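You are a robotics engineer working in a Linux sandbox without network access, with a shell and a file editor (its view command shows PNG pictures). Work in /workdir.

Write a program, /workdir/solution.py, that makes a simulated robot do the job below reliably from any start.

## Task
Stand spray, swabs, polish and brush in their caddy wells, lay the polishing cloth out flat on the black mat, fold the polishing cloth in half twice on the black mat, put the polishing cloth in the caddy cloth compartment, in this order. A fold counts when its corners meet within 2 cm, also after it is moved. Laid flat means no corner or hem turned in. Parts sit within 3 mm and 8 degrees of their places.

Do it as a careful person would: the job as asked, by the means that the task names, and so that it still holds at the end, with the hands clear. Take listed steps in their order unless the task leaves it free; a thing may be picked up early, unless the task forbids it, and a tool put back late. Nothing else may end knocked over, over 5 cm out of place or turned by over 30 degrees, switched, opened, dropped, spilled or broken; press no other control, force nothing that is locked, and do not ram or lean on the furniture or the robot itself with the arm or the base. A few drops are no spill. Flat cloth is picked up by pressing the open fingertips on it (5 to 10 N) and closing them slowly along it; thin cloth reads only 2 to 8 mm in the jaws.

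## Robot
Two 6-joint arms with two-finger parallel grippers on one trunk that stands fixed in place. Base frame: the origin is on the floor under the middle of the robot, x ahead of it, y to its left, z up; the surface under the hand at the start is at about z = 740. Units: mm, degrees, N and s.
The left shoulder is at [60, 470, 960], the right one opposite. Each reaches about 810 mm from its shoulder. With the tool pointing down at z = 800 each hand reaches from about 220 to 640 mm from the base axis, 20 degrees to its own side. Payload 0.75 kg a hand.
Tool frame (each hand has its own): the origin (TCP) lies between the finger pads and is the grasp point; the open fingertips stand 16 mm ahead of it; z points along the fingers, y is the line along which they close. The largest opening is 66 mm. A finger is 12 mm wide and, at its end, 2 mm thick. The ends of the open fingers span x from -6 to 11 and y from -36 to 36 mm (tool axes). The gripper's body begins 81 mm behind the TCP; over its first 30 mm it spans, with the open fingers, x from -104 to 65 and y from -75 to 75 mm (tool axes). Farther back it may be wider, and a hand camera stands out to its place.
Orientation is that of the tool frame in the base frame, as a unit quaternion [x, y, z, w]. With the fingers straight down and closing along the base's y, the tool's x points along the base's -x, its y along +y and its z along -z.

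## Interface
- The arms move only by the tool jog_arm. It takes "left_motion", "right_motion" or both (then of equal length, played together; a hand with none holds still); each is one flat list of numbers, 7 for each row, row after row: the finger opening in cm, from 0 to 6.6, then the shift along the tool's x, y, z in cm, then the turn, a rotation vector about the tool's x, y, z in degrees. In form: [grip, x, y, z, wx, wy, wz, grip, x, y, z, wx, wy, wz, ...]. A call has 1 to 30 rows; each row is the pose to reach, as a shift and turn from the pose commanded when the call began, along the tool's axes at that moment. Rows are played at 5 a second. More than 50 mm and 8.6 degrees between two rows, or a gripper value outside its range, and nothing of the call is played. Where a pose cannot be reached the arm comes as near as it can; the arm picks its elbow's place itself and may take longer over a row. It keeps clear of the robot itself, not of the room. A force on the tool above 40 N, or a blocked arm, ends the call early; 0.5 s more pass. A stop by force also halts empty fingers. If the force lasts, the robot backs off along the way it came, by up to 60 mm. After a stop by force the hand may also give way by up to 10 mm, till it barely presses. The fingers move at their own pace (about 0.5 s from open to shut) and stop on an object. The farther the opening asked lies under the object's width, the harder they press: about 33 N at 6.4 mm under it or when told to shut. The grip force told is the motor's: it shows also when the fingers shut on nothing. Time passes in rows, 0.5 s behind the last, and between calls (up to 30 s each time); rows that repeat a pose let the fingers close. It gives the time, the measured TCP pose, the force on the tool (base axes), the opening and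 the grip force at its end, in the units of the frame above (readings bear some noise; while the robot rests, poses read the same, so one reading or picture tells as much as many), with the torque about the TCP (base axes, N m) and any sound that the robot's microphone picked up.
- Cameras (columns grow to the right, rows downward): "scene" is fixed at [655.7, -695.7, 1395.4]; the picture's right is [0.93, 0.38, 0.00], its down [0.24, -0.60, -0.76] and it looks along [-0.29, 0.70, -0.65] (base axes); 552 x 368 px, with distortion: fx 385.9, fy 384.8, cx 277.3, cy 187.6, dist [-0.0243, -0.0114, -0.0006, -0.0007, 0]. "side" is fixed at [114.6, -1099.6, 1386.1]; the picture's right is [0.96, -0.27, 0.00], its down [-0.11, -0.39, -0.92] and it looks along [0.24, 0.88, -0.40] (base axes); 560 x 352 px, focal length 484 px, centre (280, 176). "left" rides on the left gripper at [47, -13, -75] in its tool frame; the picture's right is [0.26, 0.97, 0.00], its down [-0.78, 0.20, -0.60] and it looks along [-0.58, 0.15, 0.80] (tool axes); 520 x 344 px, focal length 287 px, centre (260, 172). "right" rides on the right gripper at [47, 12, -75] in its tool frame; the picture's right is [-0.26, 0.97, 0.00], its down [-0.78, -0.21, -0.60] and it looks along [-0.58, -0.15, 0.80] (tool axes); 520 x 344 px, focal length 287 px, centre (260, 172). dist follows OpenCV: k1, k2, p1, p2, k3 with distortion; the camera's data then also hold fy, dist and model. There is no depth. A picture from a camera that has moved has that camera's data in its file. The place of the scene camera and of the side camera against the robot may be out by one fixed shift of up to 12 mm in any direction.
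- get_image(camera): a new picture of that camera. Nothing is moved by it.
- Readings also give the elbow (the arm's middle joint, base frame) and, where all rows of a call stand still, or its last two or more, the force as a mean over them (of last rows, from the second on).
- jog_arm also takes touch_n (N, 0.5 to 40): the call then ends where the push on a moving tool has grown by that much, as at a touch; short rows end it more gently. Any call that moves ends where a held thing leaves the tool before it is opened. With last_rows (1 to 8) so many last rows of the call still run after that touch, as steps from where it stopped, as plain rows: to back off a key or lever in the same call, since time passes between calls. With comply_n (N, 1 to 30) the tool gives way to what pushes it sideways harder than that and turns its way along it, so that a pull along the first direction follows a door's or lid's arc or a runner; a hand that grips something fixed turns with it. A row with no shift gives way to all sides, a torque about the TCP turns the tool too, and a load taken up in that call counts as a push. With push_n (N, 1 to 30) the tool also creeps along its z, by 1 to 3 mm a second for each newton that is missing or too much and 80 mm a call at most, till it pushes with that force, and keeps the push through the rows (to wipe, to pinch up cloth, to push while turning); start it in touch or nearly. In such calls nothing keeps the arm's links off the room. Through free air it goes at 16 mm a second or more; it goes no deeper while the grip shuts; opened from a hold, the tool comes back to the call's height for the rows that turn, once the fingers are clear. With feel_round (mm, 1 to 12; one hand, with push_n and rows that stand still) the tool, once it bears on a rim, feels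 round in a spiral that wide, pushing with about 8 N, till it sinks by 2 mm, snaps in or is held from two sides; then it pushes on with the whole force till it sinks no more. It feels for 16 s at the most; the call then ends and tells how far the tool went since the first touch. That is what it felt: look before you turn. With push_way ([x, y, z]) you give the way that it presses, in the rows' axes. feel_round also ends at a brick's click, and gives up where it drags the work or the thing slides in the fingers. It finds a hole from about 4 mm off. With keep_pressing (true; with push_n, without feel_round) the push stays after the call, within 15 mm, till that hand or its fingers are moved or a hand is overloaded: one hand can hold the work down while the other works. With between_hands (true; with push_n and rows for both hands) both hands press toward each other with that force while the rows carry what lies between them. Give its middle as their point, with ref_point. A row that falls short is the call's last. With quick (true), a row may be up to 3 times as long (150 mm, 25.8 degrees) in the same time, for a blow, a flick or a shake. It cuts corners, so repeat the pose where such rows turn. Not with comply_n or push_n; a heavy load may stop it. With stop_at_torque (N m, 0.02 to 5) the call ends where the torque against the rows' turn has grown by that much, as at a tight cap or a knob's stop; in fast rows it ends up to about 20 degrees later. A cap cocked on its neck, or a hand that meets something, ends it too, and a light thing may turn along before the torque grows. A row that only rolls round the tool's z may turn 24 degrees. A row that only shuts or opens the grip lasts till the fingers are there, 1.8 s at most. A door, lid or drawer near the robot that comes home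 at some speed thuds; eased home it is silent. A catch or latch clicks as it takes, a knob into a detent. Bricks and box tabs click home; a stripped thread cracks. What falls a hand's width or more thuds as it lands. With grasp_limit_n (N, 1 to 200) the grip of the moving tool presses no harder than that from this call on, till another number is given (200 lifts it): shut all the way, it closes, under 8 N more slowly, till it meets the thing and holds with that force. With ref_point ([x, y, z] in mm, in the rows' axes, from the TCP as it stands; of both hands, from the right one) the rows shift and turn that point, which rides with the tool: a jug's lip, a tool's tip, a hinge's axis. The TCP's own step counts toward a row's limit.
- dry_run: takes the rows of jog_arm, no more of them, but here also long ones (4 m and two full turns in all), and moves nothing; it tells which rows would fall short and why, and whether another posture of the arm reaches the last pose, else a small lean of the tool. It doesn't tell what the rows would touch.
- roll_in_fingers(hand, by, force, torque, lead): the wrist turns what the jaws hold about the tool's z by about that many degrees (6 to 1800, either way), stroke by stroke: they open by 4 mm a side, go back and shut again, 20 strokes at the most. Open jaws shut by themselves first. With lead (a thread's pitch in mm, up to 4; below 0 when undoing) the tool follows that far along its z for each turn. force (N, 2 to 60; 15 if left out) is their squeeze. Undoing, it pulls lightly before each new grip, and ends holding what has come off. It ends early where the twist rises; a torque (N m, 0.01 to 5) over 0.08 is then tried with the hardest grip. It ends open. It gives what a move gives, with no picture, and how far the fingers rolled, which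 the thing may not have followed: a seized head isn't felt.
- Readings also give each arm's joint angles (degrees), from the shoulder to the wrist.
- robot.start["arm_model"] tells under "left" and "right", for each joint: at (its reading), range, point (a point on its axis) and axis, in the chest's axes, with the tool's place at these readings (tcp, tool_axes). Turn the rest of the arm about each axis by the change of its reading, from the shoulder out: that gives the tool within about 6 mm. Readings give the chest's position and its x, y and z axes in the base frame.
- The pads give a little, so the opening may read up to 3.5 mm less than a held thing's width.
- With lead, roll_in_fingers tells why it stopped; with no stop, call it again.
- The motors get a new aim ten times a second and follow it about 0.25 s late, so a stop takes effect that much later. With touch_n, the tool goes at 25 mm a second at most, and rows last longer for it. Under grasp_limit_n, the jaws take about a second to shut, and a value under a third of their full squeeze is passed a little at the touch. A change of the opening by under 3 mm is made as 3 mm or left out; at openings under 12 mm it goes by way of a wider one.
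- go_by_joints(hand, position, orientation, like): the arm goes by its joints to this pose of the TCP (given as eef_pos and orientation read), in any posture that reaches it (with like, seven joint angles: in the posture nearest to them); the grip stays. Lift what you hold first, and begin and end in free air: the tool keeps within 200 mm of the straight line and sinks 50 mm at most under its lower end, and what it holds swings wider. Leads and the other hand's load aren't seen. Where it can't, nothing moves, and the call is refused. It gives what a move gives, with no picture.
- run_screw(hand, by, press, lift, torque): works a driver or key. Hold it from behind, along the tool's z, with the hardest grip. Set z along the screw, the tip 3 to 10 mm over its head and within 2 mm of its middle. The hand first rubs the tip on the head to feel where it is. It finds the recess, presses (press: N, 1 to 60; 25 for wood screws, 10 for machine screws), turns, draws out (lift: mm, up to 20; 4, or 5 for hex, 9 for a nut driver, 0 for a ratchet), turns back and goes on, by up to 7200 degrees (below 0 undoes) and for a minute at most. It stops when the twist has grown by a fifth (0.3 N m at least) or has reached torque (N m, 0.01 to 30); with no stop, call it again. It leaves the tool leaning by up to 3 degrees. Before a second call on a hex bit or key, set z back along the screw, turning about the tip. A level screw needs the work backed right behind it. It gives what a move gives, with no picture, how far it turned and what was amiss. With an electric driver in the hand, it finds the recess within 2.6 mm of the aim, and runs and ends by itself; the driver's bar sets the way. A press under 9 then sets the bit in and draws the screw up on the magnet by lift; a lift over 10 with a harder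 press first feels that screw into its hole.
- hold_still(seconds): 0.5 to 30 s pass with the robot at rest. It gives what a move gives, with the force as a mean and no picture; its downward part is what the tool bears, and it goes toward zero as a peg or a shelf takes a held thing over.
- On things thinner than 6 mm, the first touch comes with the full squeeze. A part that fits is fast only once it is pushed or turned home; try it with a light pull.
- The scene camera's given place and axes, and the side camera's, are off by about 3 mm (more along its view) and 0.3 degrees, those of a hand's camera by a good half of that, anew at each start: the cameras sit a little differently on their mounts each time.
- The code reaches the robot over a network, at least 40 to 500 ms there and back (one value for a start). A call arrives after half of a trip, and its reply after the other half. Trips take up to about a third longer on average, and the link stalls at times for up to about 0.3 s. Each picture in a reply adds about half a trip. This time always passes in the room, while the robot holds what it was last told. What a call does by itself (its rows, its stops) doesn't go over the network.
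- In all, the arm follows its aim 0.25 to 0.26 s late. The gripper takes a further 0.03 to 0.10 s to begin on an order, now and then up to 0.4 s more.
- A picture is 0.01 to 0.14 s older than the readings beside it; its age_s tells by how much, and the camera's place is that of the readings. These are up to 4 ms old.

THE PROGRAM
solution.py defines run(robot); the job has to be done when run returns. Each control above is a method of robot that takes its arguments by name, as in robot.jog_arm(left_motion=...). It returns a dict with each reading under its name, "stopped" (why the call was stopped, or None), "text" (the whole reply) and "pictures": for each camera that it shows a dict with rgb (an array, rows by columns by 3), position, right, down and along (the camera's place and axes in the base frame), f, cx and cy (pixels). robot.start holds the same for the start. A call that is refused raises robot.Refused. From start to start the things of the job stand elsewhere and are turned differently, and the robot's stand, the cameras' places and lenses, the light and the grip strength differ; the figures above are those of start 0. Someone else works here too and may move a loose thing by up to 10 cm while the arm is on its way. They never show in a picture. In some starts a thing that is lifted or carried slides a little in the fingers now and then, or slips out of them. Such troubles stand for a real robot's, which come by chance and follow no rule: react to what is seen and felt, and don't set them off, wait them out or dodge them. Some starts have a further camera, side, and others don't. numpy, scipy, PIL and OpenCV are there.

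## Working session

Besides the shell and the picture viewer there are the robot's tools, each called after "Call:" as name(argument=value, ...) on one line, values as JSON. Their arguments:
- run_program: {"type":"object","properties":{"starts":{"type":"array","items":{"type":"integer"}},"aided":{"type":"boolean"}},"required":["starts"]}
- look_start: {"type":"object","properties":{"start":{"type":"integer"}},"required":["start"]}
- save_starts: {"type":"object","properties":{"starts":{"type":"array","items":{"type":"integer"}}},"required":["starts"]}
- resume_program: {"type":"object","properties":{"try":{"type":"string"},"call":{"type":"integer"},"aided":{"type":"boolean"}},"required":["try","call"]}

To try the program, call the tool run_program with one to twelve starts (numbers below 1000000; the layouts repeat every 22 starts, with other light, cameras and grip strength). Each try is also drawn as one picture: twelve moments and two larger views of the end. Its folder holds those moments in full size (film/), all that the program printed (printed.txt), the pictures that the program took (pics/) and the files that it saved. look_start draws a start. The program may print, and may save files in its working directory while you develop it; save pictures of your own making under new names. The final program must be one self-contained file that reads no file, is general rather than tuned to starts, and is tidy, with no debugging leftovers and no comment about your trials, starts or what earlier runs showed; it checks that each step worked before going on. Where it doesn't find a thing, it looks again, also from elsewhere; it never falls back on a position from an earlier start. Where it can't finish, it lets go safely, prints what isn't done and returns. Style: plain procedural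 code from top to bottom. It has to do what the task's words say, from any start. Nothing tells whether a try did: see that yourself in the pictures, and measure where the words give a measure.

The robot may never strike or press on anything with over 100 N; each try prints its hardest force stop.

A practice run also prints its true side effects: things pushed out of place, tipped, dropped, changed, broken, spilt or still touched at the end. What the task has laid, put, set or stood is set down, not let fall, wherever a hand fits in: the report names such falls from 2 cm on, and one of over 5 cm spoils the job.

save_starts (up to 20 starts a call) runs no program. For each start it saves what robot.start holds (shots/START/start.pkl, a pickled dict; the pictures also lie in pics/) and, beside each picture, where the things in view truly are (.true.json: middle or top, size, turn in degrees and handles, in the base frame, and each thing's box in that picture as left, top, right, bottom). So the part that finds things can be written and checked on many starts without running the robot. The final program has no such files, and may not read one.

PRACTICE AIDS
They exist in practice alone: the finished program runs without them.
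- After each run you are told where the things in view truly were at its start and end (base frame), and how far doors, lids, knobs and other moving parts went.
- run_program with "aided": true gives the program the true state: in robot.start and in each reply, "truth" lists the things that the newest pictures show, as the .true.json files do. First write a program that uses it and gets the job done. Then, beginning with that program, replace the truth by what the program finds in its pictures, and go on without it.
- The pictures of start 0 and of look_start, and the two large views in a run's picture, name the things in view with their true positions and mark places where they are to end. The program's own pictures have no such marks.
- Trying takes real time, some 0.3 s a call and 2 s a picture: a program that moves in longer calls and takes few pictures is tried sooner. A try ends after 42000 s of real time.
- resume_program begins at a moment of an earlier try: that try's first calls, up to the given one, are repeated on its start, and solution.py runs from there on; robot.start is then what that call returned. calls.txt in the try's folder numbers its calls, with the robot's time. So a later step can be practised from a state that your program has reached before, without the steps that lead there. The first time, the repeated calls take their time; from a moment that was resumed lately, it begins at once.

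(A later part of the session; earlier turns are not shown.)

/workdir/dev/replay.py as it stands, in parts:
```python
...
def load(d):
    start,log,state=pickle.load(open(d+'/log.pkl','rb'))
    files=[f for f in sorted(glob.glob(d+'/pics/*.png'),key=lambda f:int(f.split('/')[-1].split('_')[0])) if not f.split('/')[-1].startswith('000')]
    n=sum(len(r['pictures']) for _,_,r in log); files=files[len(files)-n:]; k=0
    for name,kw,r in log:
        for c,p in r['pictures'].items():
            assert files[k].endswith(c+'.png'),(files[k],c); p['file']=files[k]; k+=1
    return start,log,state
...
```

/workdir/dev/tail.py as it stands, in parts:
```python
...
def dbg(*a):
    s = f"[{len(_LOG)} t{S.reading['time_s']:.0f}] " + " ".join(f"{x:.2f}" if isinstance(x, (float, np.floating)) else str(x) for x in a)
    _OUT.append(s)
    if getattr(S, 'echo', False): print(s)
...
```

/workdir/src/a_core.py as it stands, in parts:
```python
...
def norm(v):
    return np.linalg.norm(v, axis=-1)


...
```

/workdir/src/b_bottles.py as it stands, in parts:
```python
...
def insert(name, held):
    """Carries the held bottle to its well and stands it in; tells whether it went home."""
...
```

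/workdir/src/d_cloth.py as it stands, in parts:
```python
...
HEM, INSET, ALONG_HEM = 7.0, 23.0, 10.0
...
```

```bash
cd /workdir && sed -i "s/elif w.startswith('corners'): out+=.*/elif w.startswith('corners'): pass/" dev/sum.py && X='hold half ironed' python dev/sum.py runs/029_start* | cut -c1-230
```

```text
== 029_start0 {taut=12,roll2=0.3} real 2460 
 99 - s0.30 200x253 S178,203,205,95 d32,6,122,80 h54 o0.31 D153,139,93,232,223,123 top49 | shut [2.3];
 135 pull s0.62 287x297 S302,55,271,294 d20,54,11,24 h26 o0.62 D284,206,97,297,298,281 top42 | shut [2.1,1.5]; hold 0 1.21 295 ['c3:3','c2:0'];
 194 spread s0.97 298x302 S286,288,288,287 d8,7,4,2 h3 o0.97 D288,289,288,285,415,397 top11 | ironed 1 D297,295,292,293,415,417 top10;
 225 iron s1.00 305x302 S292,295,296,295 d4,3,2,1 h3 o0.99 D295,293,295,289,408,420 top10 | shut [1.5,2.5];
 269 fold1 s0.52 159x312 S142,294,153,299 d0,5,15,3 h5 o0.53 D34,13,294,294,281,308 top17 (13,141,1)(4,-154,2)(1,-140,1)(-18,153,5) | shut [1.9,2.1]; hold 1 0.33 295 ['c1:3','c0:2'];
 317 turn s0.99 299x303 S290,291,284,300 d5,5,5,2 h4 o0.99 D285,289,293,297,416,408 top12 | OOR; ironed 1 D288,299,293,298,415,418 top10;
 358 iron s1.01 303x302 S294,293,297,298 d3,2,5,2 h4 o1.00 D295,293,296,296,415,421 top7 | shut [1.9,2.3];
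 401 fold1 s0.51 152x304 S146,297,146,301 d0,6,4,1 h3 o0.51 D5,11,297,297,299,294 top15 (4,150,3)(3,-147,5)(-7,-150,1)(0,147,1) | half [3.8,22.1] D3,11,268,271,273,267 top67; TRY r [1. 0. 6.] 8.60 D3,14,259,268,267,260 top68; TRY 
 499 fold2 s0.27 159x157 S150,134,152,146 d5,16,5,5 h6 o0.27 D16,14,14,8,21,14 top25 (-12,1,1)(-1,6,8)(10,-1,1)(3,-6,1) | shut [2.5];
 536 stow s0.26 159x157 S143,138,147,135 d11,6,13,9 h1 o0.26 D15,11,16,6,22,8 top38 (-9,9,5)(-1,-2,13)(7,-6,6)(3,-1,5) |
== 029_start2 {taut=12,roll2=0.6} real 2300 <run_path>.Unfinished: the cloth is not folded and stowed
 36 - s0.34 195x268 S143,260,202,137 d48,1,28,59 h49 o0.34 D171,172,91,244,261,138 top44 | shut [2.6];
 73 pull s0.63 276x292 S296,80,247,289 d15,38,11,26 h27 o0.62 D240,201,93,292,279,266 top41 | shut [2.2,2.2]; hold 0 1.26 295 ['c3:2','c2:5'];
 121 spread s0.89 271x302 S254,289,267,294 d5,9,3,3 h3 o0.89 D244,236,290,294,387,369 top11 |
 160 draw s0.90 278x301 S259,285,269,295 d11,4,3,2 h3 o0.91 D246,249,285,295,391,371 top12 | thick [10.4,3.0]; shut [10.4,3.0]; hold 4 0.16 280 ['','c2:18'];
 193 turn s0.90 276x301 S263,288,261,295 d7,4,4,4 h4 o0.90 D243,241,288,292,386,370 top12 | shut [4.1,2.2]; hold 29 0.04 345 ['c1:5','c3:19'];
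 242 turn s0.47 206x349 S259,348,243,42 d2,8,13,7 h12 o0.46 D236,253,278,254,36,305 top31 | shut [1.9,3.0]; hold 0 0.11 258 ['c0:2',''];
 288 turn s0.48 232x276 S38,275,231,282 d5,16,12,10 h38 o0.48 D195,159,282,137,141,270 top32 | shut [2.6,2.2]; hold 1 0.07 214 ['c0:6','c3:23'];
 334 turn s0.94 300x299 S234,289,291,280 d3,46,17,3 h11 o0.93 D236,280,289,235,406,319 top22 | shut [2.2,1.9]; hold 0 1.03 295 ['c1:1','c2:4'];
 393 spread s0.98 302x300 S300,280,287,288 d5,7,11,4 h10 o0.97 D283,287,282,293,411,399 top12 |
 431 draw s0.98 301x299 S295,276,292,292 d5,4,11,4 h7 o0.98 D277,290,289,293,409,403 top10 | ironed 1 D291,296,297,298,410,426 top10;
 461 iron s0.97 299x308 S297,290,297,289 d1,1,7,1 h7 o0.96 D289,287,293,293,401,421 top9 | shut [2.2,1.9];
== 029_start4 {taut=40,roll2=0.3} real 1609 
 91 - s0.33 177x271 S132,269,182,131 d13,11,9,3 h36 o0.34 D151,171,98,236,260,105 top53 | shut [2.4];
 128 pull s0.52 247x290 S246,64,249,288 d27,2,11,31 h29 o0.51 D223,156,100,292,255,228 top50 | LOSTl; shut [2.0,1.9]; hold 0 1.23 295 ['c3:2','c2:3'];
 178 spread s0.98 308x301 S291,288,282,299 d3,9,4,2 h5 o0.97 D283,289,287,296,420,396 top10 | ironed 1 D292,297,289,300,420,413 top8;
 218 iron s1.01 302x306 S293,297,297,302 d1,3,3,1 h5 o1.00 D296,292,296,299,418,419 top6 | shut [2.0,2.4];
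 262 fold1 s0.51 151x306 S145,297,144,298 d2,6,6,2 h2 o0.51 D5,9,296,298,301,293 top15 (3,150,2)(3,-146,5)(-4,-152,2)(-2,147,1) | half [2.7,21.6] D3,9,267,271,274,265 top66; TRY r [-1. -0. 5.] 2.70 D12,12,247,266,256,257 top66;
 332 fold2 s0.27 160x160 S147,138,146,141 d10,7,19,9 h4 o0.27 D21,11,27,16,37,8 top35 (-19,9,2)(5,-2,7)(15,-6,2)(-1,-2,1) | shut [2.0];
 370 stow s0.28 161x163 S140,144,157,142 d7,9,13,14 h3 o0.28 D21,10,29,15,36,11 top29 (-17,13,6)(4,-7,13)(13,-8,7)(0,1,6) |
== 029_start5 {taut=12,roll2=0.6} real 2184 
 131 - s0.34 199x279 S145,277,208,127 d63,0,29,375 h44 o0.36 D184,181,92,248,271,147 top43 | shut [2.3,2.1]; hold 2 0.04 295 ['','c0:23'];
 179 turn s0.49 216x373 S110,351,253,196 d6,27,4,25 h33 o0.49 D253,195,234,294,376,107 top24 | shut [2.2,2.4]; hold 0 0.53 295 ['c3:3','c2:7'];
 228 spread s0.88 294x298 S241,295,291,287 d3,6,4,1 h14 o0.88 D291,241,295,285,392,394 top22 |
 266 draw s0.95 297x300 S277,292,294,293 d0,3,2,3 h13 o0.94 D294,278,293,288,408,406 top22 | ironed 1 D299,291,299,298,415,424 top12;
 306 iron s0.98 299x307 S285,297,295,296 d7,2,1,1 h4 o0.98 D294,287,297,293,405,422 top12 | ironed 0 D298,295,296,299,428,412 top13;
 346 iron s0.96 304x299 S287,295,295,295 d0,1,1,1 h6 o0.95 D293,288,296,295,424,404 top15 | shut [2.2,2.3]; OOR;
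 389 fold1 s0.50 152x307 S141,301,144,291 d2,8,5,2 h2 o0.51 D6,9,297,298,302,293 top13 (5,151,3)(-1,-146,8)(-4,-152,2)(0,147,2) | half [3.7,21.8] D3,9,269,272,275,267 top64; TRY r [1. 1. 6.] 8.10 D3,13,260,270,270,260 top65; TRY r
 485 fold2 s0.27 160x156 S142,146,158,147 d4,12,6,1 h2 o0.27 D14,17,12,5,16,19 top20 (-8,1,1)(-7,4,13)(8,-1,5)(6,-4,1) | shut [3.4];
 522 stow s0.26 154x158 S139,155,139,143 d6,7,9,4 h3 o0.26 D11,15,16,6,16,17 top25 (-4,7,5)(-5,0,20)(5,-5,10)(4,-1,5) |
== 029_start8 {taut=12,roll2=0.6} real 2354 <run_path>.Unfinished: the cloth is not folded and stowed
 86 - s0.32 184x274 S123,235,197,141 d72,10,37,1 h40 o0.33 D146,174,79,235,252,125 top48 | shut [2.3];
 124 pull s0.57 250x292 S124,215,239,288 d21,8,21,25 h17 o0.56 D207,204,76,293,265,242 top40 | shut [2.1,2.1]; hold 0 0.94 295 ['c3:1','c2:4'];
 183 spread s0.95 303x299 S289,286,259,294 d7,8,4,18 h6 o0.95 D261,291,288,294,420,380 top19 |
 222 draw s0.98 303x300 S290,282,284,297 d5,5,3,10 h5 o0.98 D285,291,284,296,420,397 top13 | ironed 1 D295,297,288,299,420,414 top9;
 262 iron s1.01 302x301 S291,294,296,297 d4,4,2,3 h4 o1.00 D297,292,296,297,418,419 top6 | shut [0.0,1.8];
 303 fold1 s0.96 291x303 S274,296,285,297 d5,5,4,4 h5 o0.96 D285,274,295,297,408,406 top12 | ironed 1 D296,296,295,300,417,423 top5;
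 343 iron s0.97 303x298 S290,290,293,293 d2,4,2,0 h3 o0.97 D294,289,293,292,408,419 top6 | shut [0.0,1.8];
 374 fold1 s0.91 280x300 S261,295,272,296 d3,5,2,3 h8 o0.90 D273,262,296,295,398,400 top19 | shut [1.8,2.3]; hold 28 0.05 345 ['c3:4','c1:8'];
 419 turn s0.50 218x352 S260,350,101,190 d10,8,8,14 h11 o0.49 D236,252,244,267,32,345 top26 | shut [2.1,1.6]; hold 0 0.18 258 ['c3:15','c2:1'];
 463 turn s0.87 271x296 S255,276,237,287 d16,7,28,3 h4 o0.86 D210,234,289,252,375,321 top26 | shut [2.3,2.3]; hold 16 0.04 280 ['c0:11','c1:5'];
 507 turn s0.78 253x300 S212,296,223,283 d1,13,5,21 h13 o0.79 D190,179,283,261,344,312 top24 | LOSTr; shut [2.3,2.3]; hold 0 0.71 295 ['','c2:21'];
== 029_start12 {taut=12,roll2=0.3} real 3518 <run_path>.Unfinished: the cloth is not folded and stowed
 90 - s0.32 218x237 S191,78,247,211 d15,215,5,29 h56 o0.32 D179,150,91,231,236,139 top43 | shut [2.2];
 127 pull s0.48 231x283 S88,237,197,290 d23,4,5,23 h22 o0.47 D157,189,88,292,266,203 top42 | shut [2.2,2.2]; hold 0 0.91 295 ['c3:1','c2:3'];
 176 spread s0.99 301x307 S279,292,294,300 d7,5,5,3 h5 o0.98 D297,273,292,296,417,400 top11 |
 215 draw s1.00 304x305 S286,297,296,299 d6,2,2,2 h5 o1.00 D297,283,296,295,417,410 top10 | shut [2.3,2.2];
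 259 fold1 s0.50 152x311 S124,307,146,295 d8,13,7,1 h3 o0.51 D9,14,293,297,305,285 top19 (8,152,2)(-4,-141,16)(-8,-154,10)(4,143,1) | half [2.8,21.6] D8,14,265,267,276,257 top64; TRY r [-0. 1. 6.] 8.30 D4,16,243,253,255,240 top64;
 368 fold2 s0.29 196x170 S149,165,144,144 d5,72,1,3 h19 o0.30 D101,110,27,40,89,126 top30 (-21,36,1)(-17,62,7)(34,-35,5)(4,-63,1) | LOSTr; shut [3.1,1.4]; hold 1 0.02 208 ['c2:1',''];
 415 turn s0.36 171x245 S149,223,45,246 d7,24,30,24 h12 o0.36 D235,192,59,13,239,186 top47 | shut [3.4,1.6]; hold 0 0.12 258 ['c2:6','c0:2'];
 461 turn s0.21 87x282 S56,254,77,269 d5,3,14,1 h15 o0.21 D234,227,57,68,284,178 top56 | shut [2.5,2.4]; hold 0 0.05 280 ['c2:6',''];
 507 turn s0.35 223x275 S181,255,205,131 d9,2,1,25 h80 o0.36 D255,237,209,217,263,60 top30 | shut [2.6,3.1]; OOR; hold 6 0.01 239 ['','c3:23']; OOR;
 554 turn s0.81 267x296 S237,268,262,289 d3,4,10,7 h14 o0.80 D218,234,287,255,375,329 top33 | shut [1.8,1.8]; hold 0 0.75 295 ['c1:0','c0:4'];
 607 spread s0.95 293x304 S261,292,291,289 d4,20,5,3 h8 o0.93 D248,286,286,272,407,362 top12 | LOSTl; shut [1.7,2.2]; hold 1 0.05 280 ['c1:3','c0:9'];
== 029_start14 {taut=40,roll2=0.3} real 2678 <run_path>.Unfinished: the cloth is not folded and stowed
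 94 - s0.30 161x278 S96,251,56,236 d43,18,138,1 h46 o0.32 D105,172,96,207,268,69 top47 | shut [2.8];
 131 pull s0.58 264x276 S228,140,240,274 d8,13,8,51 h20 o0.57 D214,235,110,278,274,293 top35 | shut [2.0,2.5]; hold 0 1.16 295 ['c3:3','c2:4'];
 179 spread s1.00 301x304 S286,295,293,297 d9,1,3,4 h5 o0.99 D295,280,291,290,415,401 top10 | shut [2.2,1.7];
 223 fold1 s0.53 162x305 S141,292,142,299 d12,5,13,9 h2 o0.54 D44,18,292,294,298,291 top21 (17,149,1)(13,-144,7)(-4,-149,2)(-25,144,15) | shut [2.2,2.5]; hold 1 0.10 280 ['c1:8','c0:13'];
 272 turn s0.50 169x303 S144,287,148,259 d2,11,12,15 h6 o0.50 D146,30,289,161,300,158 top25 | shut [0.0,8.1]; hold 0 0.15 295 ['',''];
 304 spread s0.51 175x296 S136,283,149,262 d4,10,19,15 h5 o0.51 D144,28,290,160,298,159 top25 | shut [2.2,3.9]; hold 0 0.16 280 ['c1:13','c0:6'];
 354 turn s0.62 243x304 S147,297,199,230 d2,9,15,62 h27 o0.61 D262,24,295,281,302,293 top28 | shut [1.6,2.3]; hold 0 0.09 295 ['c0:6','c3:5'];
 403 spread s0.99 301x303 S286,288,293,288 d17,6,1,3 h7 o0.99 D272,291,289,272,414,379 top11 |
 431 draw s0.99 302x303 S288,288,296,285 d16,5,1,4 h9 o0.99 D272,290,291,273,414,380 top10 | LOSTl; shut [1.1,1.8]; OOR; hold 27 0.04 345 ['c0:7','c2:10'];
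 481 turn s0.47 211x352 S248,344,123,171 d2,13,2,55 h34 o0.47 D234,271,249,267,331,15 top38 | shut [2.1,3.0]; hold 0 0.04 258 ['c3:17',''];
 530 turn s0.67 243x305 S133,294,239,289 d22,19,10,11 h62 o0.66 D217,114,292,254,340,289 top24 | shut [1.9,0.0]; hold 0 0.83 295 ['c0:2','c1:6'];
== 029_start15 {taut=40,roll2=0.6} real 2542 <run_path>.Unfinished: the cloth is not folded and stowed
 88 - s0.32 192x276 S133,272,198,125 d13,14,13,39 h40 o0.33 D169,164,103,235,266,136 top52 | shut [2.0];
 125 pull s0.44 239x270 S65,236,213,287 d22,1,11,14 h46 o0.43 D174,154,102,292,252,213 top46 | shut [1.7,1.4]; hold 0 1.07 295 ['c3:3','c2:5'];
 173 spread s0.99 303x302 S286,287,296,298 d4,10,2,2 h6 o0.98 D294,283,288,297,417,404 top9 | shut [1.7,1.7];
 218 fold1 s0.50 151x307 S133,303,143,297 d3,11,8,0 h3 o0.51 D6,12,290,298,302,286 top13 (4,149,1)(0,-141,4)(-4,-153,2)(0,145,1) | half [2.4,21.8] D3,12,261,269,273,258 top61; TRY r [-1. -1. 3.] 3.10 D7,18,243,266,261,249 top61;
 288 fold2 s0.28 169x165 S160,130,151,143 d9,31,9,4 h9 o0.28 D19,20,16,18,29,23 top35 (-14,-3,3)(-4,10,5)(15,3,1)(4,-11,1) | LOSTl; shut [1.7,2.7]; stopped in row 5 (left hand): the force on t; stopped in row 4 (left hand): the fo
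 338 turn s0.37 281x163 S278,86,263,58 d29,9,58,12 h7 o0.37 D37,43,200,269,237,235 top30 | LOSTl; shut [1.7,2.0]; hold 0 0.23 280 ['c3:2','c2:13'];
 389 turn s0.87 267x303 S240,295,256,290 d6,17,1,4 h4 o0.86 D224,209,288,265,340,361 top16 | shut [2.0,0.0]; hold 0 0.15 280 ['c0:11','c1:4'];
 421 turn s0.88 270x303 S240,293,259,289 d11,17,1,6 h5 o0.86 D229,208,287,264,341,361 top16 | shut [2.7,2.4]; hold 1 0.10 280 ['',''];
 471 turn s0.82 265x299 S225,292,258,274 d15,7,6,6 h24 o0.81 D237,171,275,278,347,336 top23 |
 500 draw s0.87 274x300 S232,290,268,295 d11,4,4,6 h5 o0.86 D244,195,291,279,349,369 top15 | shut [4.8,2.4]; hold 0 0.54 295 ['c0:4','c1:8'];
 549 spread s0.90 294x304 S258,296,288,290 d8,3,3,2 h23 o0.89 D288,249,273,290,406,370 top23 |
== 029_start16 {taut=12,roll2=0.3} real 3227 <run_path>.Unfinished: the cloth is not folded and stowed
 91 - s0.33 170x274 S109,262,162,169 d19,6,132,13 h57 o0.33 D124,170,90,240,259,110 top45 | shut [2.4];
 128 pull s0.45 230x270 S95,216,196,274 d49,0,4,30 h49 o0.44 D153,174,87,282,259,180 top45 | shut [2.4,2.4]; hold 0 0.80 295 ['c3:2','c2:1'];
 177 spread s0.98 304x298 S283,287,294,293 d5,8,3,3 h4 o0.97 D295,281,290,293,418,401 top8 | ironed 1 D298,292,296,298,417,420 top7;
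 218 iron s0.99 304x301 S288,293,296,296 d2,6,1,1 h5 o0.98 D296,287,296,296,411,420 top7 | shut [2.5,2.2];
 261 fold1 s0.50 153x306 S129,294,148,298 d7,15,3,1 h4 o0.51 D5,13,295,299,304,290 top18 (9,151,3)(-4,-144,2)(-14,-152,6)(8,146,1) | half [2.1,21.7] D4,13,269,273,276,265 top63; TRY r [-1. -1. 4.] 8.20 D3,18,264,271,274,261 top63;
 377 fold2 s0.37 175x260 S76,229,131,266 d22,29,3,11 h24 o0.37 D181,231,34,82,200,203 top23 (23,84,3)(6,114,1)(23,-117,3)(-52,-81,2) | LOSTr; shut [7.6,1.8]; hold 0 0.23 295 ['','c1:3'];
 426 spread s0.33 238x254 S41,235,229,283 d3,6,20,4 h26 o0.34 D144,254,254,195,53,257 top37 | shut [1.6,2.8]; LOSTl; hold 1 0.05 295 ['c1:2','c2:6'];
 476 turn s0.70 293x235 S249,223,286,207 d4,7,5,17 h10 o0.69 D139,204,225,290,298,312 top32 | shut [2.3,2.4]; hold 7 0.10 214 ['c3:6',''];
 521 turn s0.67 293x240 S261,218,242,235 d15,3,3,3 h30 o0.67 D163,216,285,203,330,272 top28 | shut [2.5,2.6]; hold 0 0.16 236 ['c2:2','c1:16'];
 565 turn s0.70 262x269 S244,244,213,262 d7,10,7,9 h11 o0.69 D233,230,223,169,338,261 top32 | shut [2.4,2.5]; hold 0 0.05 295 ['',''];
 613 spread s0.89 289x298 S267,288,244,262 d16,6,6,42 h9 o0.88 D212,289,265,237,374,327 top28 |
== 029_start19 {taut=12,roll2=0.6} real 2181 <run_path>.Unfinished: the cloth is not folded and stowed
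 90 - s0.33 180x269 S144,267,185,126 d30,9,19,6 h41 o0.35 D146,174,86,218,261,113 top44 | shut [6.4];
 128 pull s0.52 227x296 S154,295,201,148 d10,36,27,24 h20 o0.52 D149,189,84,252,257,184 top41 | shut [2.2,2.9]; hold 0 0.30 295 ['','c2:10'];
 176 spread s0.84 282x310 S270,287,221,297 d21,6,2,3 h4 o0.84 D194,266,283,275,401,313 top23 |
 215 draw s0.96 300x302 S287,294,249,291 d7,4,4,39 h5 o0.96 D237,285,295,271,415,350 top15 | shut [4.0,2.3]; hold 30 0.04 280 ['','c2:10'];
 263 turn s0.81 252x305 S248,296,224,287 d4,2,9,5 h6 o0.80 D217,224,289,268,377,333 top23 |
 292 draw s0.83 262x302 S258,296,229,283 d3,2,11,4 h4 o0.82 D223,229,283,269,375,337 top25 | shut [2.3,1.4]; hold 0 0.82 295 ['c0:6','c1:11'];
 341 spread s0.97 296x302 S279,291,279,294 d8,1,13,9 h6 o0.96 D280,275,290,284,412,386 top16 | ironed 0 D288,282,299,287,415,402 top10;
 382 iron s1.00 301x302 S297,296,288,297 d1,1,6,7 h4 o1.00 D285,293,294,291,414,410 top10 | shut [1.9,1.8]; OOR;
 425 fold1 s0.53 161x317 S158,297,141,293 d11,4,5,0 h10 o0.53 D12,53,296,290,281,306 top21 (2,142,10)(-28,-154,1)(23,-139,5)(2,151,19) | shut [2.5,4.5]; hold 1 0.19 280 ['c2:9','c0:14'];
 474 turn s0.98 297x302 S286,289,282,298 d4,4,10,6 h5 o0.98 D279,284,296,286,407,404 top9 | ironed 1 D287,297,297,288,424,403 top9;
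 515 iron s0.98 300x305 S291,293,291,294 d1,0,6,0 h8 o0.97 D287,289,292,291,421,398 top10 | ironed 0 D293,294,297,292,420,412 top9;
== 029_start20 {taut=12,roll2=0.3} real 2368 <run_path>.Unfinished: the cloth is not folded and stowed
 91 - s0.31 171x274 S128,274,35,240 d61,9,26,5 h38 o0.34 D123,180,82,209,262,89 top41 | shut [2.2];
 129 pull s0.58 256x282 S182,161,248,256 d8,8,2,57 h21 o0.58 D180,214,83,262,270,220 top40 | LOSTr; shut [2.0,2.0]; hold 0 0.38 295 ['c3:20','c2:9'];
 179 spread s0.98 303x300 S289,283,274,294 d5,6,5,19 h3 o0.97 D266,288,281,271,417,363 top11 |
 207 draw s0.99 303x301 S289,296,273,294 d5,4,3,21 h2 o0.99 D267,288,295,273,419,372 top10 |
 236 draw s0.99 304x300 S290,292,269,296 d5,4,4,22 h2 o0.98 D264,287,293,275,420,370 top10 | shut [2.2,2.2]; hold 31 0.05 280 ['c3:20','c2:20'];
 285 turn s0.78 240x310 S227,297,213,300 d3,8,7,5 h4 o0.76 D178,182,294,267,354,310 top18 | LOSTl; shut [2.4,2.0]; hold 0 0.97 295 ['',''];
 335 spread s0.81 251x303 S223,299,206,296 d16,9,22,13 h4 o0.80 D177,206,293,277,361,324 top25 | shut [8.4,1.8]; LOSTl; hold 0 0.13 280 ['c2:12','c3:23'];
 384 turn s0.35 283x158 S249,71,255,131 d6,3,5,65 h11 o0.36 D48,235,102,247,210,138 top37 | shut [2.0,1.8]; hold 17 0.01 258 ['c2:18',''];
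 433 turn s0.96 301x301 S266,271,285,297 d6,13,21,6 h5 o0.95 D264,244,297,250,373,371 top18 | LOSTr; shut [2.2,0.0]; hold 0 1.04 295 ['c0:5','c1:10'];
 466 spread s0.96 300x297 S268,274,277,291 d8,15,21,7 h4 o0.95 D256,244,291,252,369,368 top16 | shut [4.4,2.0]; hold 2 0.06 280 ['c0:20','c1:11'];
 516 turn s0.87 275x298 S265,290,232,282 d7,5,9,24 h9 o0.86 D184,247,278,274,351,346 top25 |
== 029_start21 {taut=40,roll2=0.6} real 2010 
 91 - s0.30 167x273 S122,240,62,234 d44,7,128,2 h38 o0.32 D118,179,88,206,255,56 top43 | shut [2.0];
 129 pull s0.58 247x291 S196,141,239,290 d7,20,7,29 h17 o0.58 D204,162,88,291,249,219 top46 | shut [1.7,1.7]; hold 0 1.25 295 ['c3:4','c2:9'];
 178 spread s0.98 302x299 S277,290,298,296 d7,6,4,1 h3 o0.98 D298,275,294,295,413,408 top9 |
 217 draw s1.00 302x301 S286,294,295,295 d7,5,4,1 h2 o0.98 D297,283,297,295,414,415 top7 | shut [0.0,1.7];
 249 fold1 s0.96 291x303 S280,292,276,295 d9,5,4,1 h5 o0.94 D275,278,295,296,406,403 top16 |
 288 draw s1.00 301x302 S288,291,295,296 d6,5,5,2 h3 o0.99 D294,286,295,295,414,414 top7 | shut [0.0,1.7];
 319 fold1 s0.96 288x305 S276,295,278,296 d9,5,4,1 h5 o0.95 D279,275,296,295,408,403 top15 | ironed 1 D294,293,296,298,414,421 top5;
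 360 iron s0.99 305x301 S288,295,296,293 d4,4,3,1 h4 o0.99 D296,288,295,293,408,421 top6 | shut [2.0,1.7];
 404 fold1 s0.50 150x304 S140,298,141,297 d1,7,7,1 h1 o0.51 D5,10,297,297,294,300 top12 (3,147,1)(5,-150,1)(-6,-147,1)(-2,150,1) | half [2.6,22.8] D5,6,267,268,266,270 top63; TRY r [ 0. -1. 4.] 4.60 D20,5,249,262,248,263 top64;
 471 fold2 s0.27 169x157 S152,145,148,144 d3,6,20,4 h7 o0.28 D41,4,14,27,15,30 top21 (-16,7,2)(-1,7,2)(-1,3,1)(18,-17,3) | shut [2.6];
 509 stow s0.27 168x163 S146,127,161,143 d6,1,35,7 h7 o0.27 D44,4,24,22,23,20 top30 (-15,17,9)(1,-1,9)(-3,-2,8)(16,-15,8) |
```

```bash
cd /workdir
cat dev/near.py; grep -h TRY runs/029_start{0,5,12,16}/dbg.txt | cut -c1-110
```

```text
"""near.py out cols crop scale cam rundir:marker ... : picture of that camera taken last before each marker line"""
import sys,re,cv2,numpy as np
sys.path.insert(0,'/workdir/dev'); from replay import *
out,cols,crop,scale,cam=sys.argv[1:6]; x0,y0,x1,y1=map(int,crop.split(',')); tiles=[]
for a in sys.argv[6:]:
    d,marker=a.split(':'); _,log,_=load(d)
    for m in re.finditer(r'\[(\d+) t\d+\] (%s)(.*)'%marker,open(d+'/dbg.txt').read()):
        f=[r['pictures'][cam]['file'] for _,_,r in log[:int(m[1])] if cam in r['pictures']][-1]
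        im=cv2.imread(f).astype(np.float32)[y0:y1,x0:x1]; b,g,r=np.moveaxis(im,-1,0); k=((b-r)>25)&(b>90); L=cv2.GaussianBlur(im.mean(2),(0,0),0.8)
        if k.sum()>100: e=np.clip(175+(L-np.median(L[k]))*2.5,30,255); im=np.where(k[...,None],np.stack([e,e*0.9,e*0.7],-1),im)
        im=cv2.resize(im.astype(np.uint8),None,fx=float(scale),fy=float(scale),interpolation=cv2.INTER_CUBIC if float(scale)>1 else cv2.INTER_AREA)
        cv2.putText(im,d.split('start')[-1]+' '+(m[2]+m[3])[:24],(4,14),0,0.45,(0,255,255),1); tiles.append(im)
cols=int(cols); tiles+=[tiles[0]*0]*(-len(tiles)%cols)
cv2.imwrite(out,np.vstack([np.hstack(tiles[i:i+cols]) for i in range(0,len(tiles),cols)]))
[441 t697] TRY r [1. 0. 6.] 8.60  D3,14,259,268,267,260 top68
[457 t720] TRY r [ 2.  2. 11.] 6.50  D5,15,251,263,260,254 top68
[471 t737] TRY r [-0. -0.  4.] 3.80  D4,15,233,246,244,236 top68
[429 t546] TRY r [1. 1. 6.] 8.10  D3,13,260,270,270,260 top65
[442 t563] TRY r [-1. -2. 10.] 8.20  D4,13,255,267,265,258 top65
[457 t583] TRY r [-1.  2.  4.] 4.20  D1,15,237,249,249,237 top65
[299 t490] TRY r [-0.  1.  6.] 8.30  D4,16,243,253,255,240 top64
[312 t512] TRY r [-2. -1.  8.] 8.20  D4,16,240,251,254,238 top64
[327 t532] TRY r [-2. -1.  1.] 7.30  D5,16,238,248,251,234 top64
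[340 t558] TRY r [ 0.  0. 14.] 8.50  D5,16,238,248,252,235 top64
[301 t440] TRY r [-1. -1.  4.] 8.20  D3,18,264,271,274,261 top63
[317 t457] TRY r [-0.  2. 10.] 8.50  D3,20,262,271,274,259 top63
[334 t476] TRY r [-0. -1.  1.] 7.00  D2,20,237,248,250,236 top63
[348 t492] TRY r [-0.  1. 17.] 8.00  D2,20,250,261,263,249 top63
```

```bash
cd /workdir && python dev/near.py view/a.png 4 170,110,350,290 2 right runs/029_start0:half runs/029_start0:TRY runs/029_start16:half 'runs/029_start16:TRY r \[-[01]. +[-2]' runs/029_start4:half runs/029_start4:TRY runs/029_start15:half runs/029_start15:TRY
```

```text
(no output)
```

View /workdir/view/a.png

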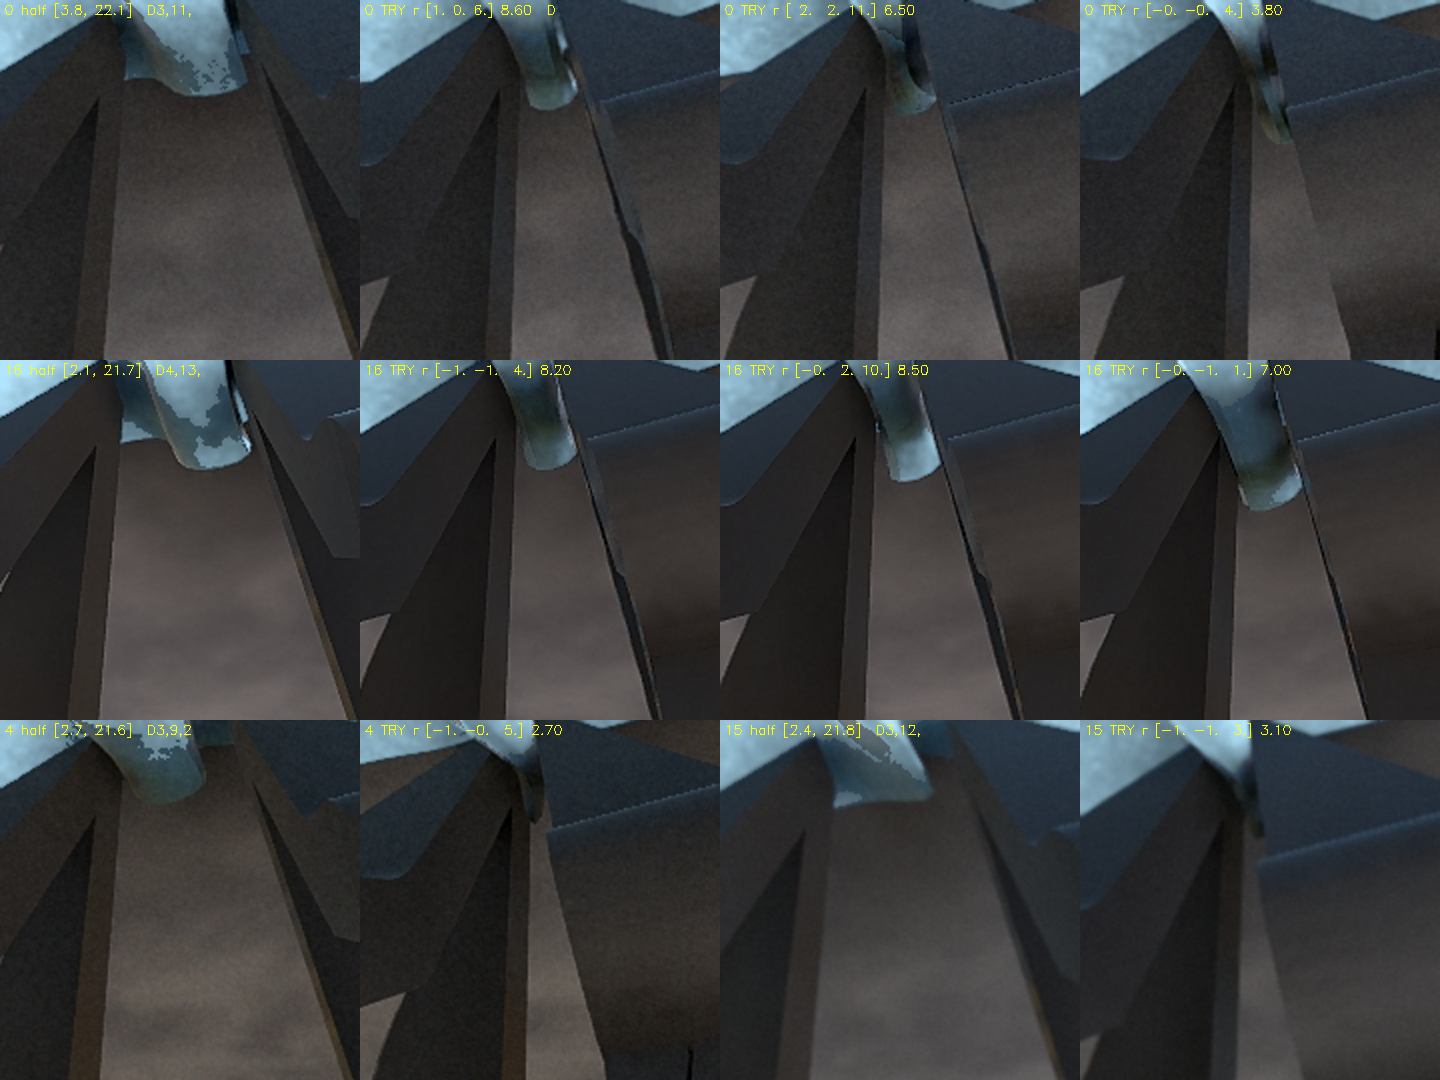

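```bash
cd /workdir && python - <<'E'
import re,glob,numpy as np
v=[]
for f in glob.glob('runs/0[12]*/dbg.txt'):
    t=re.sub(r'np\.float64\(([-\d.]+)\)',r'\1',open(f).read())
    for m in re.finditer(r'\] shut \[([^\]]*)\]',t): v+=[float(x) for x in re.findall(r'[\d.]+',m[1])]
    for m in re.finditer(r'\] TRY \w \[[^\]]*\] ([\d.]+)',t): v.append(float(m[1]))
v=np.array(v); print(len(v)); h,e=np.histogram(v,np.arange(0,16,0.5))
print(' '.join(f'{a:.1f}:{n}' for a,n in zip(e,h)), v[v>16])
E
python - <<'E'
import json,glob
t=json.load(open(sorted(glob.glob('/workdir/shots/0/pics/*scene*.true.json'))[0]))
for x in (t if isinstance(t,list) else t.get('things',t)):
    if 'cloth' in str(x)[:60]: print(x)
E
```

```text
509
0.0:22 0.5:5 1.0:18 1.5:83 2.0:206 2.5:79 3.0:24 3.5:15 4.0:13 4.5:6 5.0:2 5.5:4 6.0:3 6.5:2 7.0:6 7.5:3 8.0:10 8.5:6 9.0:1 9.5:0 10.0:1 10.5:0 11.0:0 11.5:0 12.0:0 12.5:0 13.0:0 13.5:0 14.0:0 14.5:0 15.0:0 []
{'name': 'polishing cloth', 'centre': [544.0, -66.0, 756.0], 'corners': [[427.0, -58.0, 741.0], [523.0, -189.0, 763.0], [621.0, -171.0, 745.0], [584.0, 60.0, 755.0]], 'top_z': 789.0, 'own_corners': [[564.0, 45.0, 741.0], [556.0, -48.0, 741.0], [621.0, -171.0, 745.0], [433.0, -35.0, 741.0]], 'lies_open': 0.31, 'box': [286, 192, 376, 269]}
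{'name': 'caddy cloth compartment', 'top': [495.0, 229.0, 744.0], 'size': [198.0, 198.0], 'yaw': -93.0}
```

```bash
cd /workdir && cat dev/ortho.py | head -40; python dev/ortho.py view/a.png 2 'runs/029_start0,runs/029_start2' 'SEE pull' -1 170 2.2
```

```text
"""ortho.py out cols 'runglob' marker[,marker] k half scale: top-down enhanced picture from the k-th hand picture(s) after a dbg marker"""
import sys,glob,re,cv2,numpy as np
sys.path.insert(0,'/workdir/dev'); from replay import *
G={'dbg':lambda *a:0}; exec(open('/workdir/src/a_core.py').read()+open('/workdir/src/c_see.py').read(),G)
out,cols,pat,markers,ks,half,scale=sys.argv[1:8]; half=float(half); scale=float(scale); tiles=[]
for d in [d for p in pat.split(',') for d in sorted(glob.glob(p),key=lambda d:int(d.split('start')[-1].split('_')[0]))]:
    text=open(d+'/dbg.txt').read(); V=None
    for marker in markers.split(','):
      for m in re.finditer(r'\[(\d+) t\d+\] '+marker,text):
        if V is None: V=list(views_of(d,G,('left','right')))
        vs=[v for v in V if (v[0]>int(m[1]))!=('-' in ks)]; vs=[vs[int(k)] for k in ks.split(',') if int(k)<len(vs)]
        if not vs: continue
        t=next((v[3]['polishing cloth'] for v in vs if 'polishing cloth' in v[3]),None)
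        c=np.array(t['centre'][:2]) if t else G['frame']('mat')[:2]
        grid=G['table_grid'](c,(half,half),1/scale)[::-1,::-1]; acc=0; ws=0
        for _,v,_,_ in vs:
            px=G['project'](v,G['at'](grid,742)); w=G['sample'](cv2.distanceTransform(np.pad(v.free,1).astype(np.uint8),cv2.DIST_L2,3)[1:-1,1:-1],px).clip(0,40)**2
            im=np.stack([G['sample'](v.rgb[...,k],px) for k in (2,1,0)],-1); m_=(G['sample'](G['cloth_colour'](v),px)>0.5)&(w>0)
            if m_.sum()>100:
                L=im.mean(2); bg=cv2.GaussianBlur(L*m_,(0,0),25*scale)/(cv2.GaussianBlur(m_*1.0,(0,0),25*scale)+1e-6); e=np.clip(170+(L/(bg+1)-1)*600,40,255); im=np.where(m_[...,None],np.stack([e,e*0.9,e*0.7],-1),im*0.6)
            acc=acc+im*w[...,None]; ws=ws+w
        im=np.ascontiguousarray((acc/(ws[...,None]+1e-6)).astype(np.uint8))
        if t:
            for i,p in enumerate(t['own_corners']):
                q=(int((c[1]+half-p[1])*scale),int((c[0]+half-p[0])*scale)); cv2.circle(im,q,2,(0,0,255),-1); cv2.putText(im,str(i),q,0,0.45,(0,0,255),1)
        cv2.putText(im,f"{d.split('start')[-1]} {marker[-10:]} {m[1]} {t and t['lies_open']}",(4,14),0,0.5,(0,255,255),1); tiles.append(im)
cols=int(cols); tiles+=[tiles[0]*0]*(-len(tiles)%cols)
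cv2.imwrite(out,np.vstack([np.hstack(tiles[i:i+cols]) for i in range(0,len(tiles),cols)]))
```

View /workdir/view/a.png

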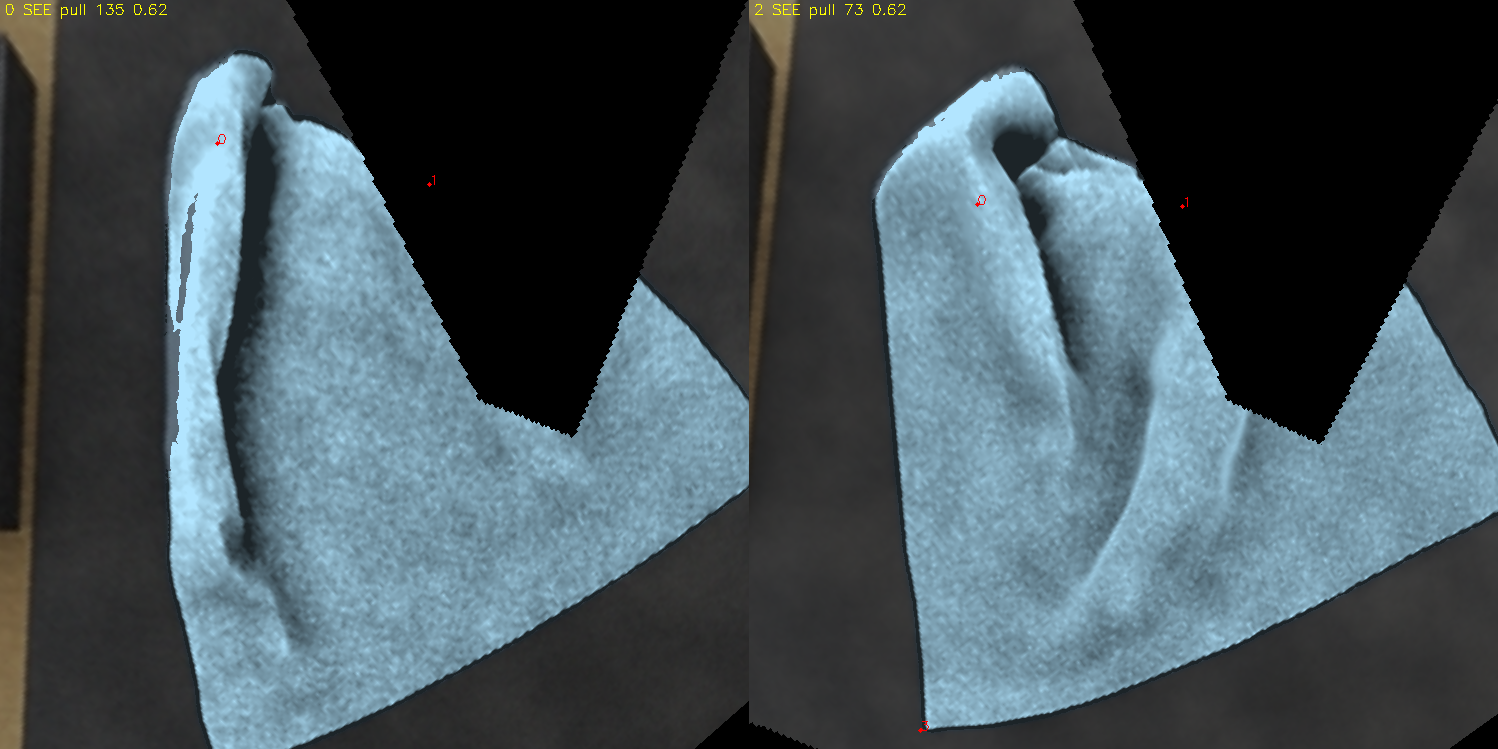

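```bash
cd /workdir && python - <<'E'
import sys,glob,numpy as np
sys.path.insert(0,'dev'); from replay import *
v=set()
for d in glob.glob('runs/029_*')+glob.glob('runs/027_*'):
    _,log,_=load(d)
    for _,_,r in log:
        for t in r.get('truth') or []:
            if t['name']=='polishing cloth':
                a,b=np.array(t['corners']),np.array(t['own_corners'])
                for p in a:
                    dd=np.linalg.norm(b-p,axis=1).min()
                    if 0<dd<50: v.add((d,round(dd,1)))
v=np.array([x[1] for x in v]); h,e=np.histogram(v,np.arange(0,50,1.0))
print(' '.join(f'{a:.0f}:{n}' for a,n in zip(e,h)))
print(v[(v>8)&(v<14)].mean(), v[(v>8)&(v<14)].std())
E
```

```text
0:0 1:13 2:13 3:9 4:11 5:4 6:8 7:5 8:9 9:23 10:56 11:98 12:114 13:46 14:23 15:36 16:39 17:43 18:39 19:49 20:61 21:75 22:108 23:134 24:130 25:62 26:47 27:46 28:38 29:35 30:52 31:47 32:39 33:57 34:52 35:58 36:81 37:71 38:34 39:34 40:35 41:45 42:57 43:43 44:52 45:43 46:48 47:63 48:82
11.64306358381503 1.1889038432767616
```

```bash
cd /workdir
python - <<'E'
import re,glob,numpy as np
for f in sorted(glob.glob('/workdir/runs/02[79]*/dbg.txt')):
    L=re.sub(r'np\.float64\(([-\d.]+)\)',r'\1',open(f).read()).split('\n')
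    see=[i for i,l in enumerate(L) if '] SEE ' in l]
    for a,b in zip(see,see[1:]):
        if 'SEE fold1' in L[b]:
            g=lambda k:next((l[l.index(']')+3+len(k):] for l in L[a:b] if '] '+k in l),'')
            z=lambda s:np.array([[int(x) for x in m] for m in re.findall(r'\((-?\d+),(-?\d+),(-?\d+)\)',s)])
            h,e=z(g('hang')),z(L[b])
            pr=re.findall(r'-?\d+\.?\d*',g('pressed'))
            print(f.split('/')[-2][1:].replace('start',''),L[a].split()[6],'pr',[round(float(x)) for x in pr],'shut',g('shut'),'hang top-lower by L,R',(h[3,2]-h[0,2],h[2,2]-h[1,2]) if len(h) else '','end',(e[0]-e[3])[:2] if len(e) else '',(e[1]-e[2])[:2] if len(e) else '')
E
```

```text
27_1 S286,291,296,292 pr [1, -2, -3, 3, 1, -5] shut [1.6, 2.4] hang top-lower by L,R (np.int64(-2), np.int64(0)) end [8 2] [2 0]
27_11 S291,292,289,293 pr [0, 1, -4, 1, 0, -1] shut [1.5, 1.8] hang top-lower by L,R (np.int64(-7), np.int64(-1)) end [7 5] [ 7 10]
27_14 S289,289,292,293 pr [2, -2, -4, 3, 3, -4] shut [2.0, 1.8] hang top-lower by L,R (np.int64(-5), np.int64(0)) end [11  5] [7 2]
27_3 S289,288,296,295 pr [0, 0, -5, 4, 2, -4] shut [1.5, 2.0] hang top-lower by L,R (np.int64(17), np.int64(3)) end [32 -2] [12  0]
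27_7 S290,294,297,293 pr [2, -4, -5, 2, 1, -8] shut [1.7, 1.3] hang top-lower by L,R (np.int64(-6), np.int64(-5)) end [5 4] [13  3]
29_0 S292,295,296,295 pr [1, -1, -5, 2, 2, -4] shut [1.5, 2.5] hang top-lower by L,R (np.int64(19), np.int64(-3)) end [ 31 -12] [  3 -14]
29_0 S294,293,297,298 pr [1, -1, -4, 1, 1, -5] shut [1.9, 2.3] hang top-lower by L,R (np.int64(-3), np.int64(-5)) end [4 3] [10  3]
29_12 S286,297,296,299 pr [2, -1, -5, -1, 0, -7] shut [2.3, 2.2] hang top-lower by L,R (np.int64(-7), np.int64(4)) end [4 9] [ 4 13]
29_14 S286,295,293,297 pr [0, -2, -4, 1, 2, -4] shut [2.2, 1.7] hang top-lower by L,R (np.int64(20), np.int64(-5)) end [42  5] [17  5]
29_15 S286,287,296,298 pr [2, -3, -4, 0, 0, -8] shut [1.7, 1.7] hang top-lower by L,R (np.int64(-7), np.int64(0)) end [4 4] [ 4 12]
29_16 S288,293,296,296 pr [2, -2, -4, 1, 0, -2] shut [2.5, 2.2] hang top-lower by L,R (np.int64(-5), np.int64(4)) end [1 5] [10  8]
29_19 S297,296,288,297 pr [4, -3, -3, 0, -1, -3] shut [1.9, 1.8] hang top-lower by L,R (np.int64(9), np.int64(-32)) end [ 0 -9] [-51 -15]
29_21 S286,294,295,295 pr [1, -2, -4, 3, 3, -4] shut [0.0, 1.7] hang top-lower by L,R  end  
29_21 S288,291,295,296 pr [-1, 0, -4, 1, 1, -3] shut [0.0, 1.7] hang top-lower by L,R  end  
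29_21 S288,295,296,293 pr [2, -1, -4, 1, 1, -3] shut [2.0, 1.7] hang top-lower by L,R (np.int64(-9), np.int64(3)) end [ 5 -3] [11 -3]
29_4 S293,297,297,302 pr [1, -2, -6, 1, 0, -2] shut [2.0, 2.4] hang top-lower by L,R (np.int64(-3), np.int64(-6)) end [5 3] [7 6]
29_5 S287,295,295,295 pr [2, -1, -1, 1, 2, -3] shut [2.2, 2.3] hang top-lower by L,R (np.int64(-4), np.int64(-3)) end [5 4] [3 6]
29_8 S291,294,296,297 pr [2, -1, -3, 0, 0, -3] shut [0.0, 1.8] hang top-lower by L,R  end  
29_8 S290,290,293,293 pr [2, -1, -4, 1, 0, -3] shut [0.0, 1.8] hang top-lower by L,R  end  
```

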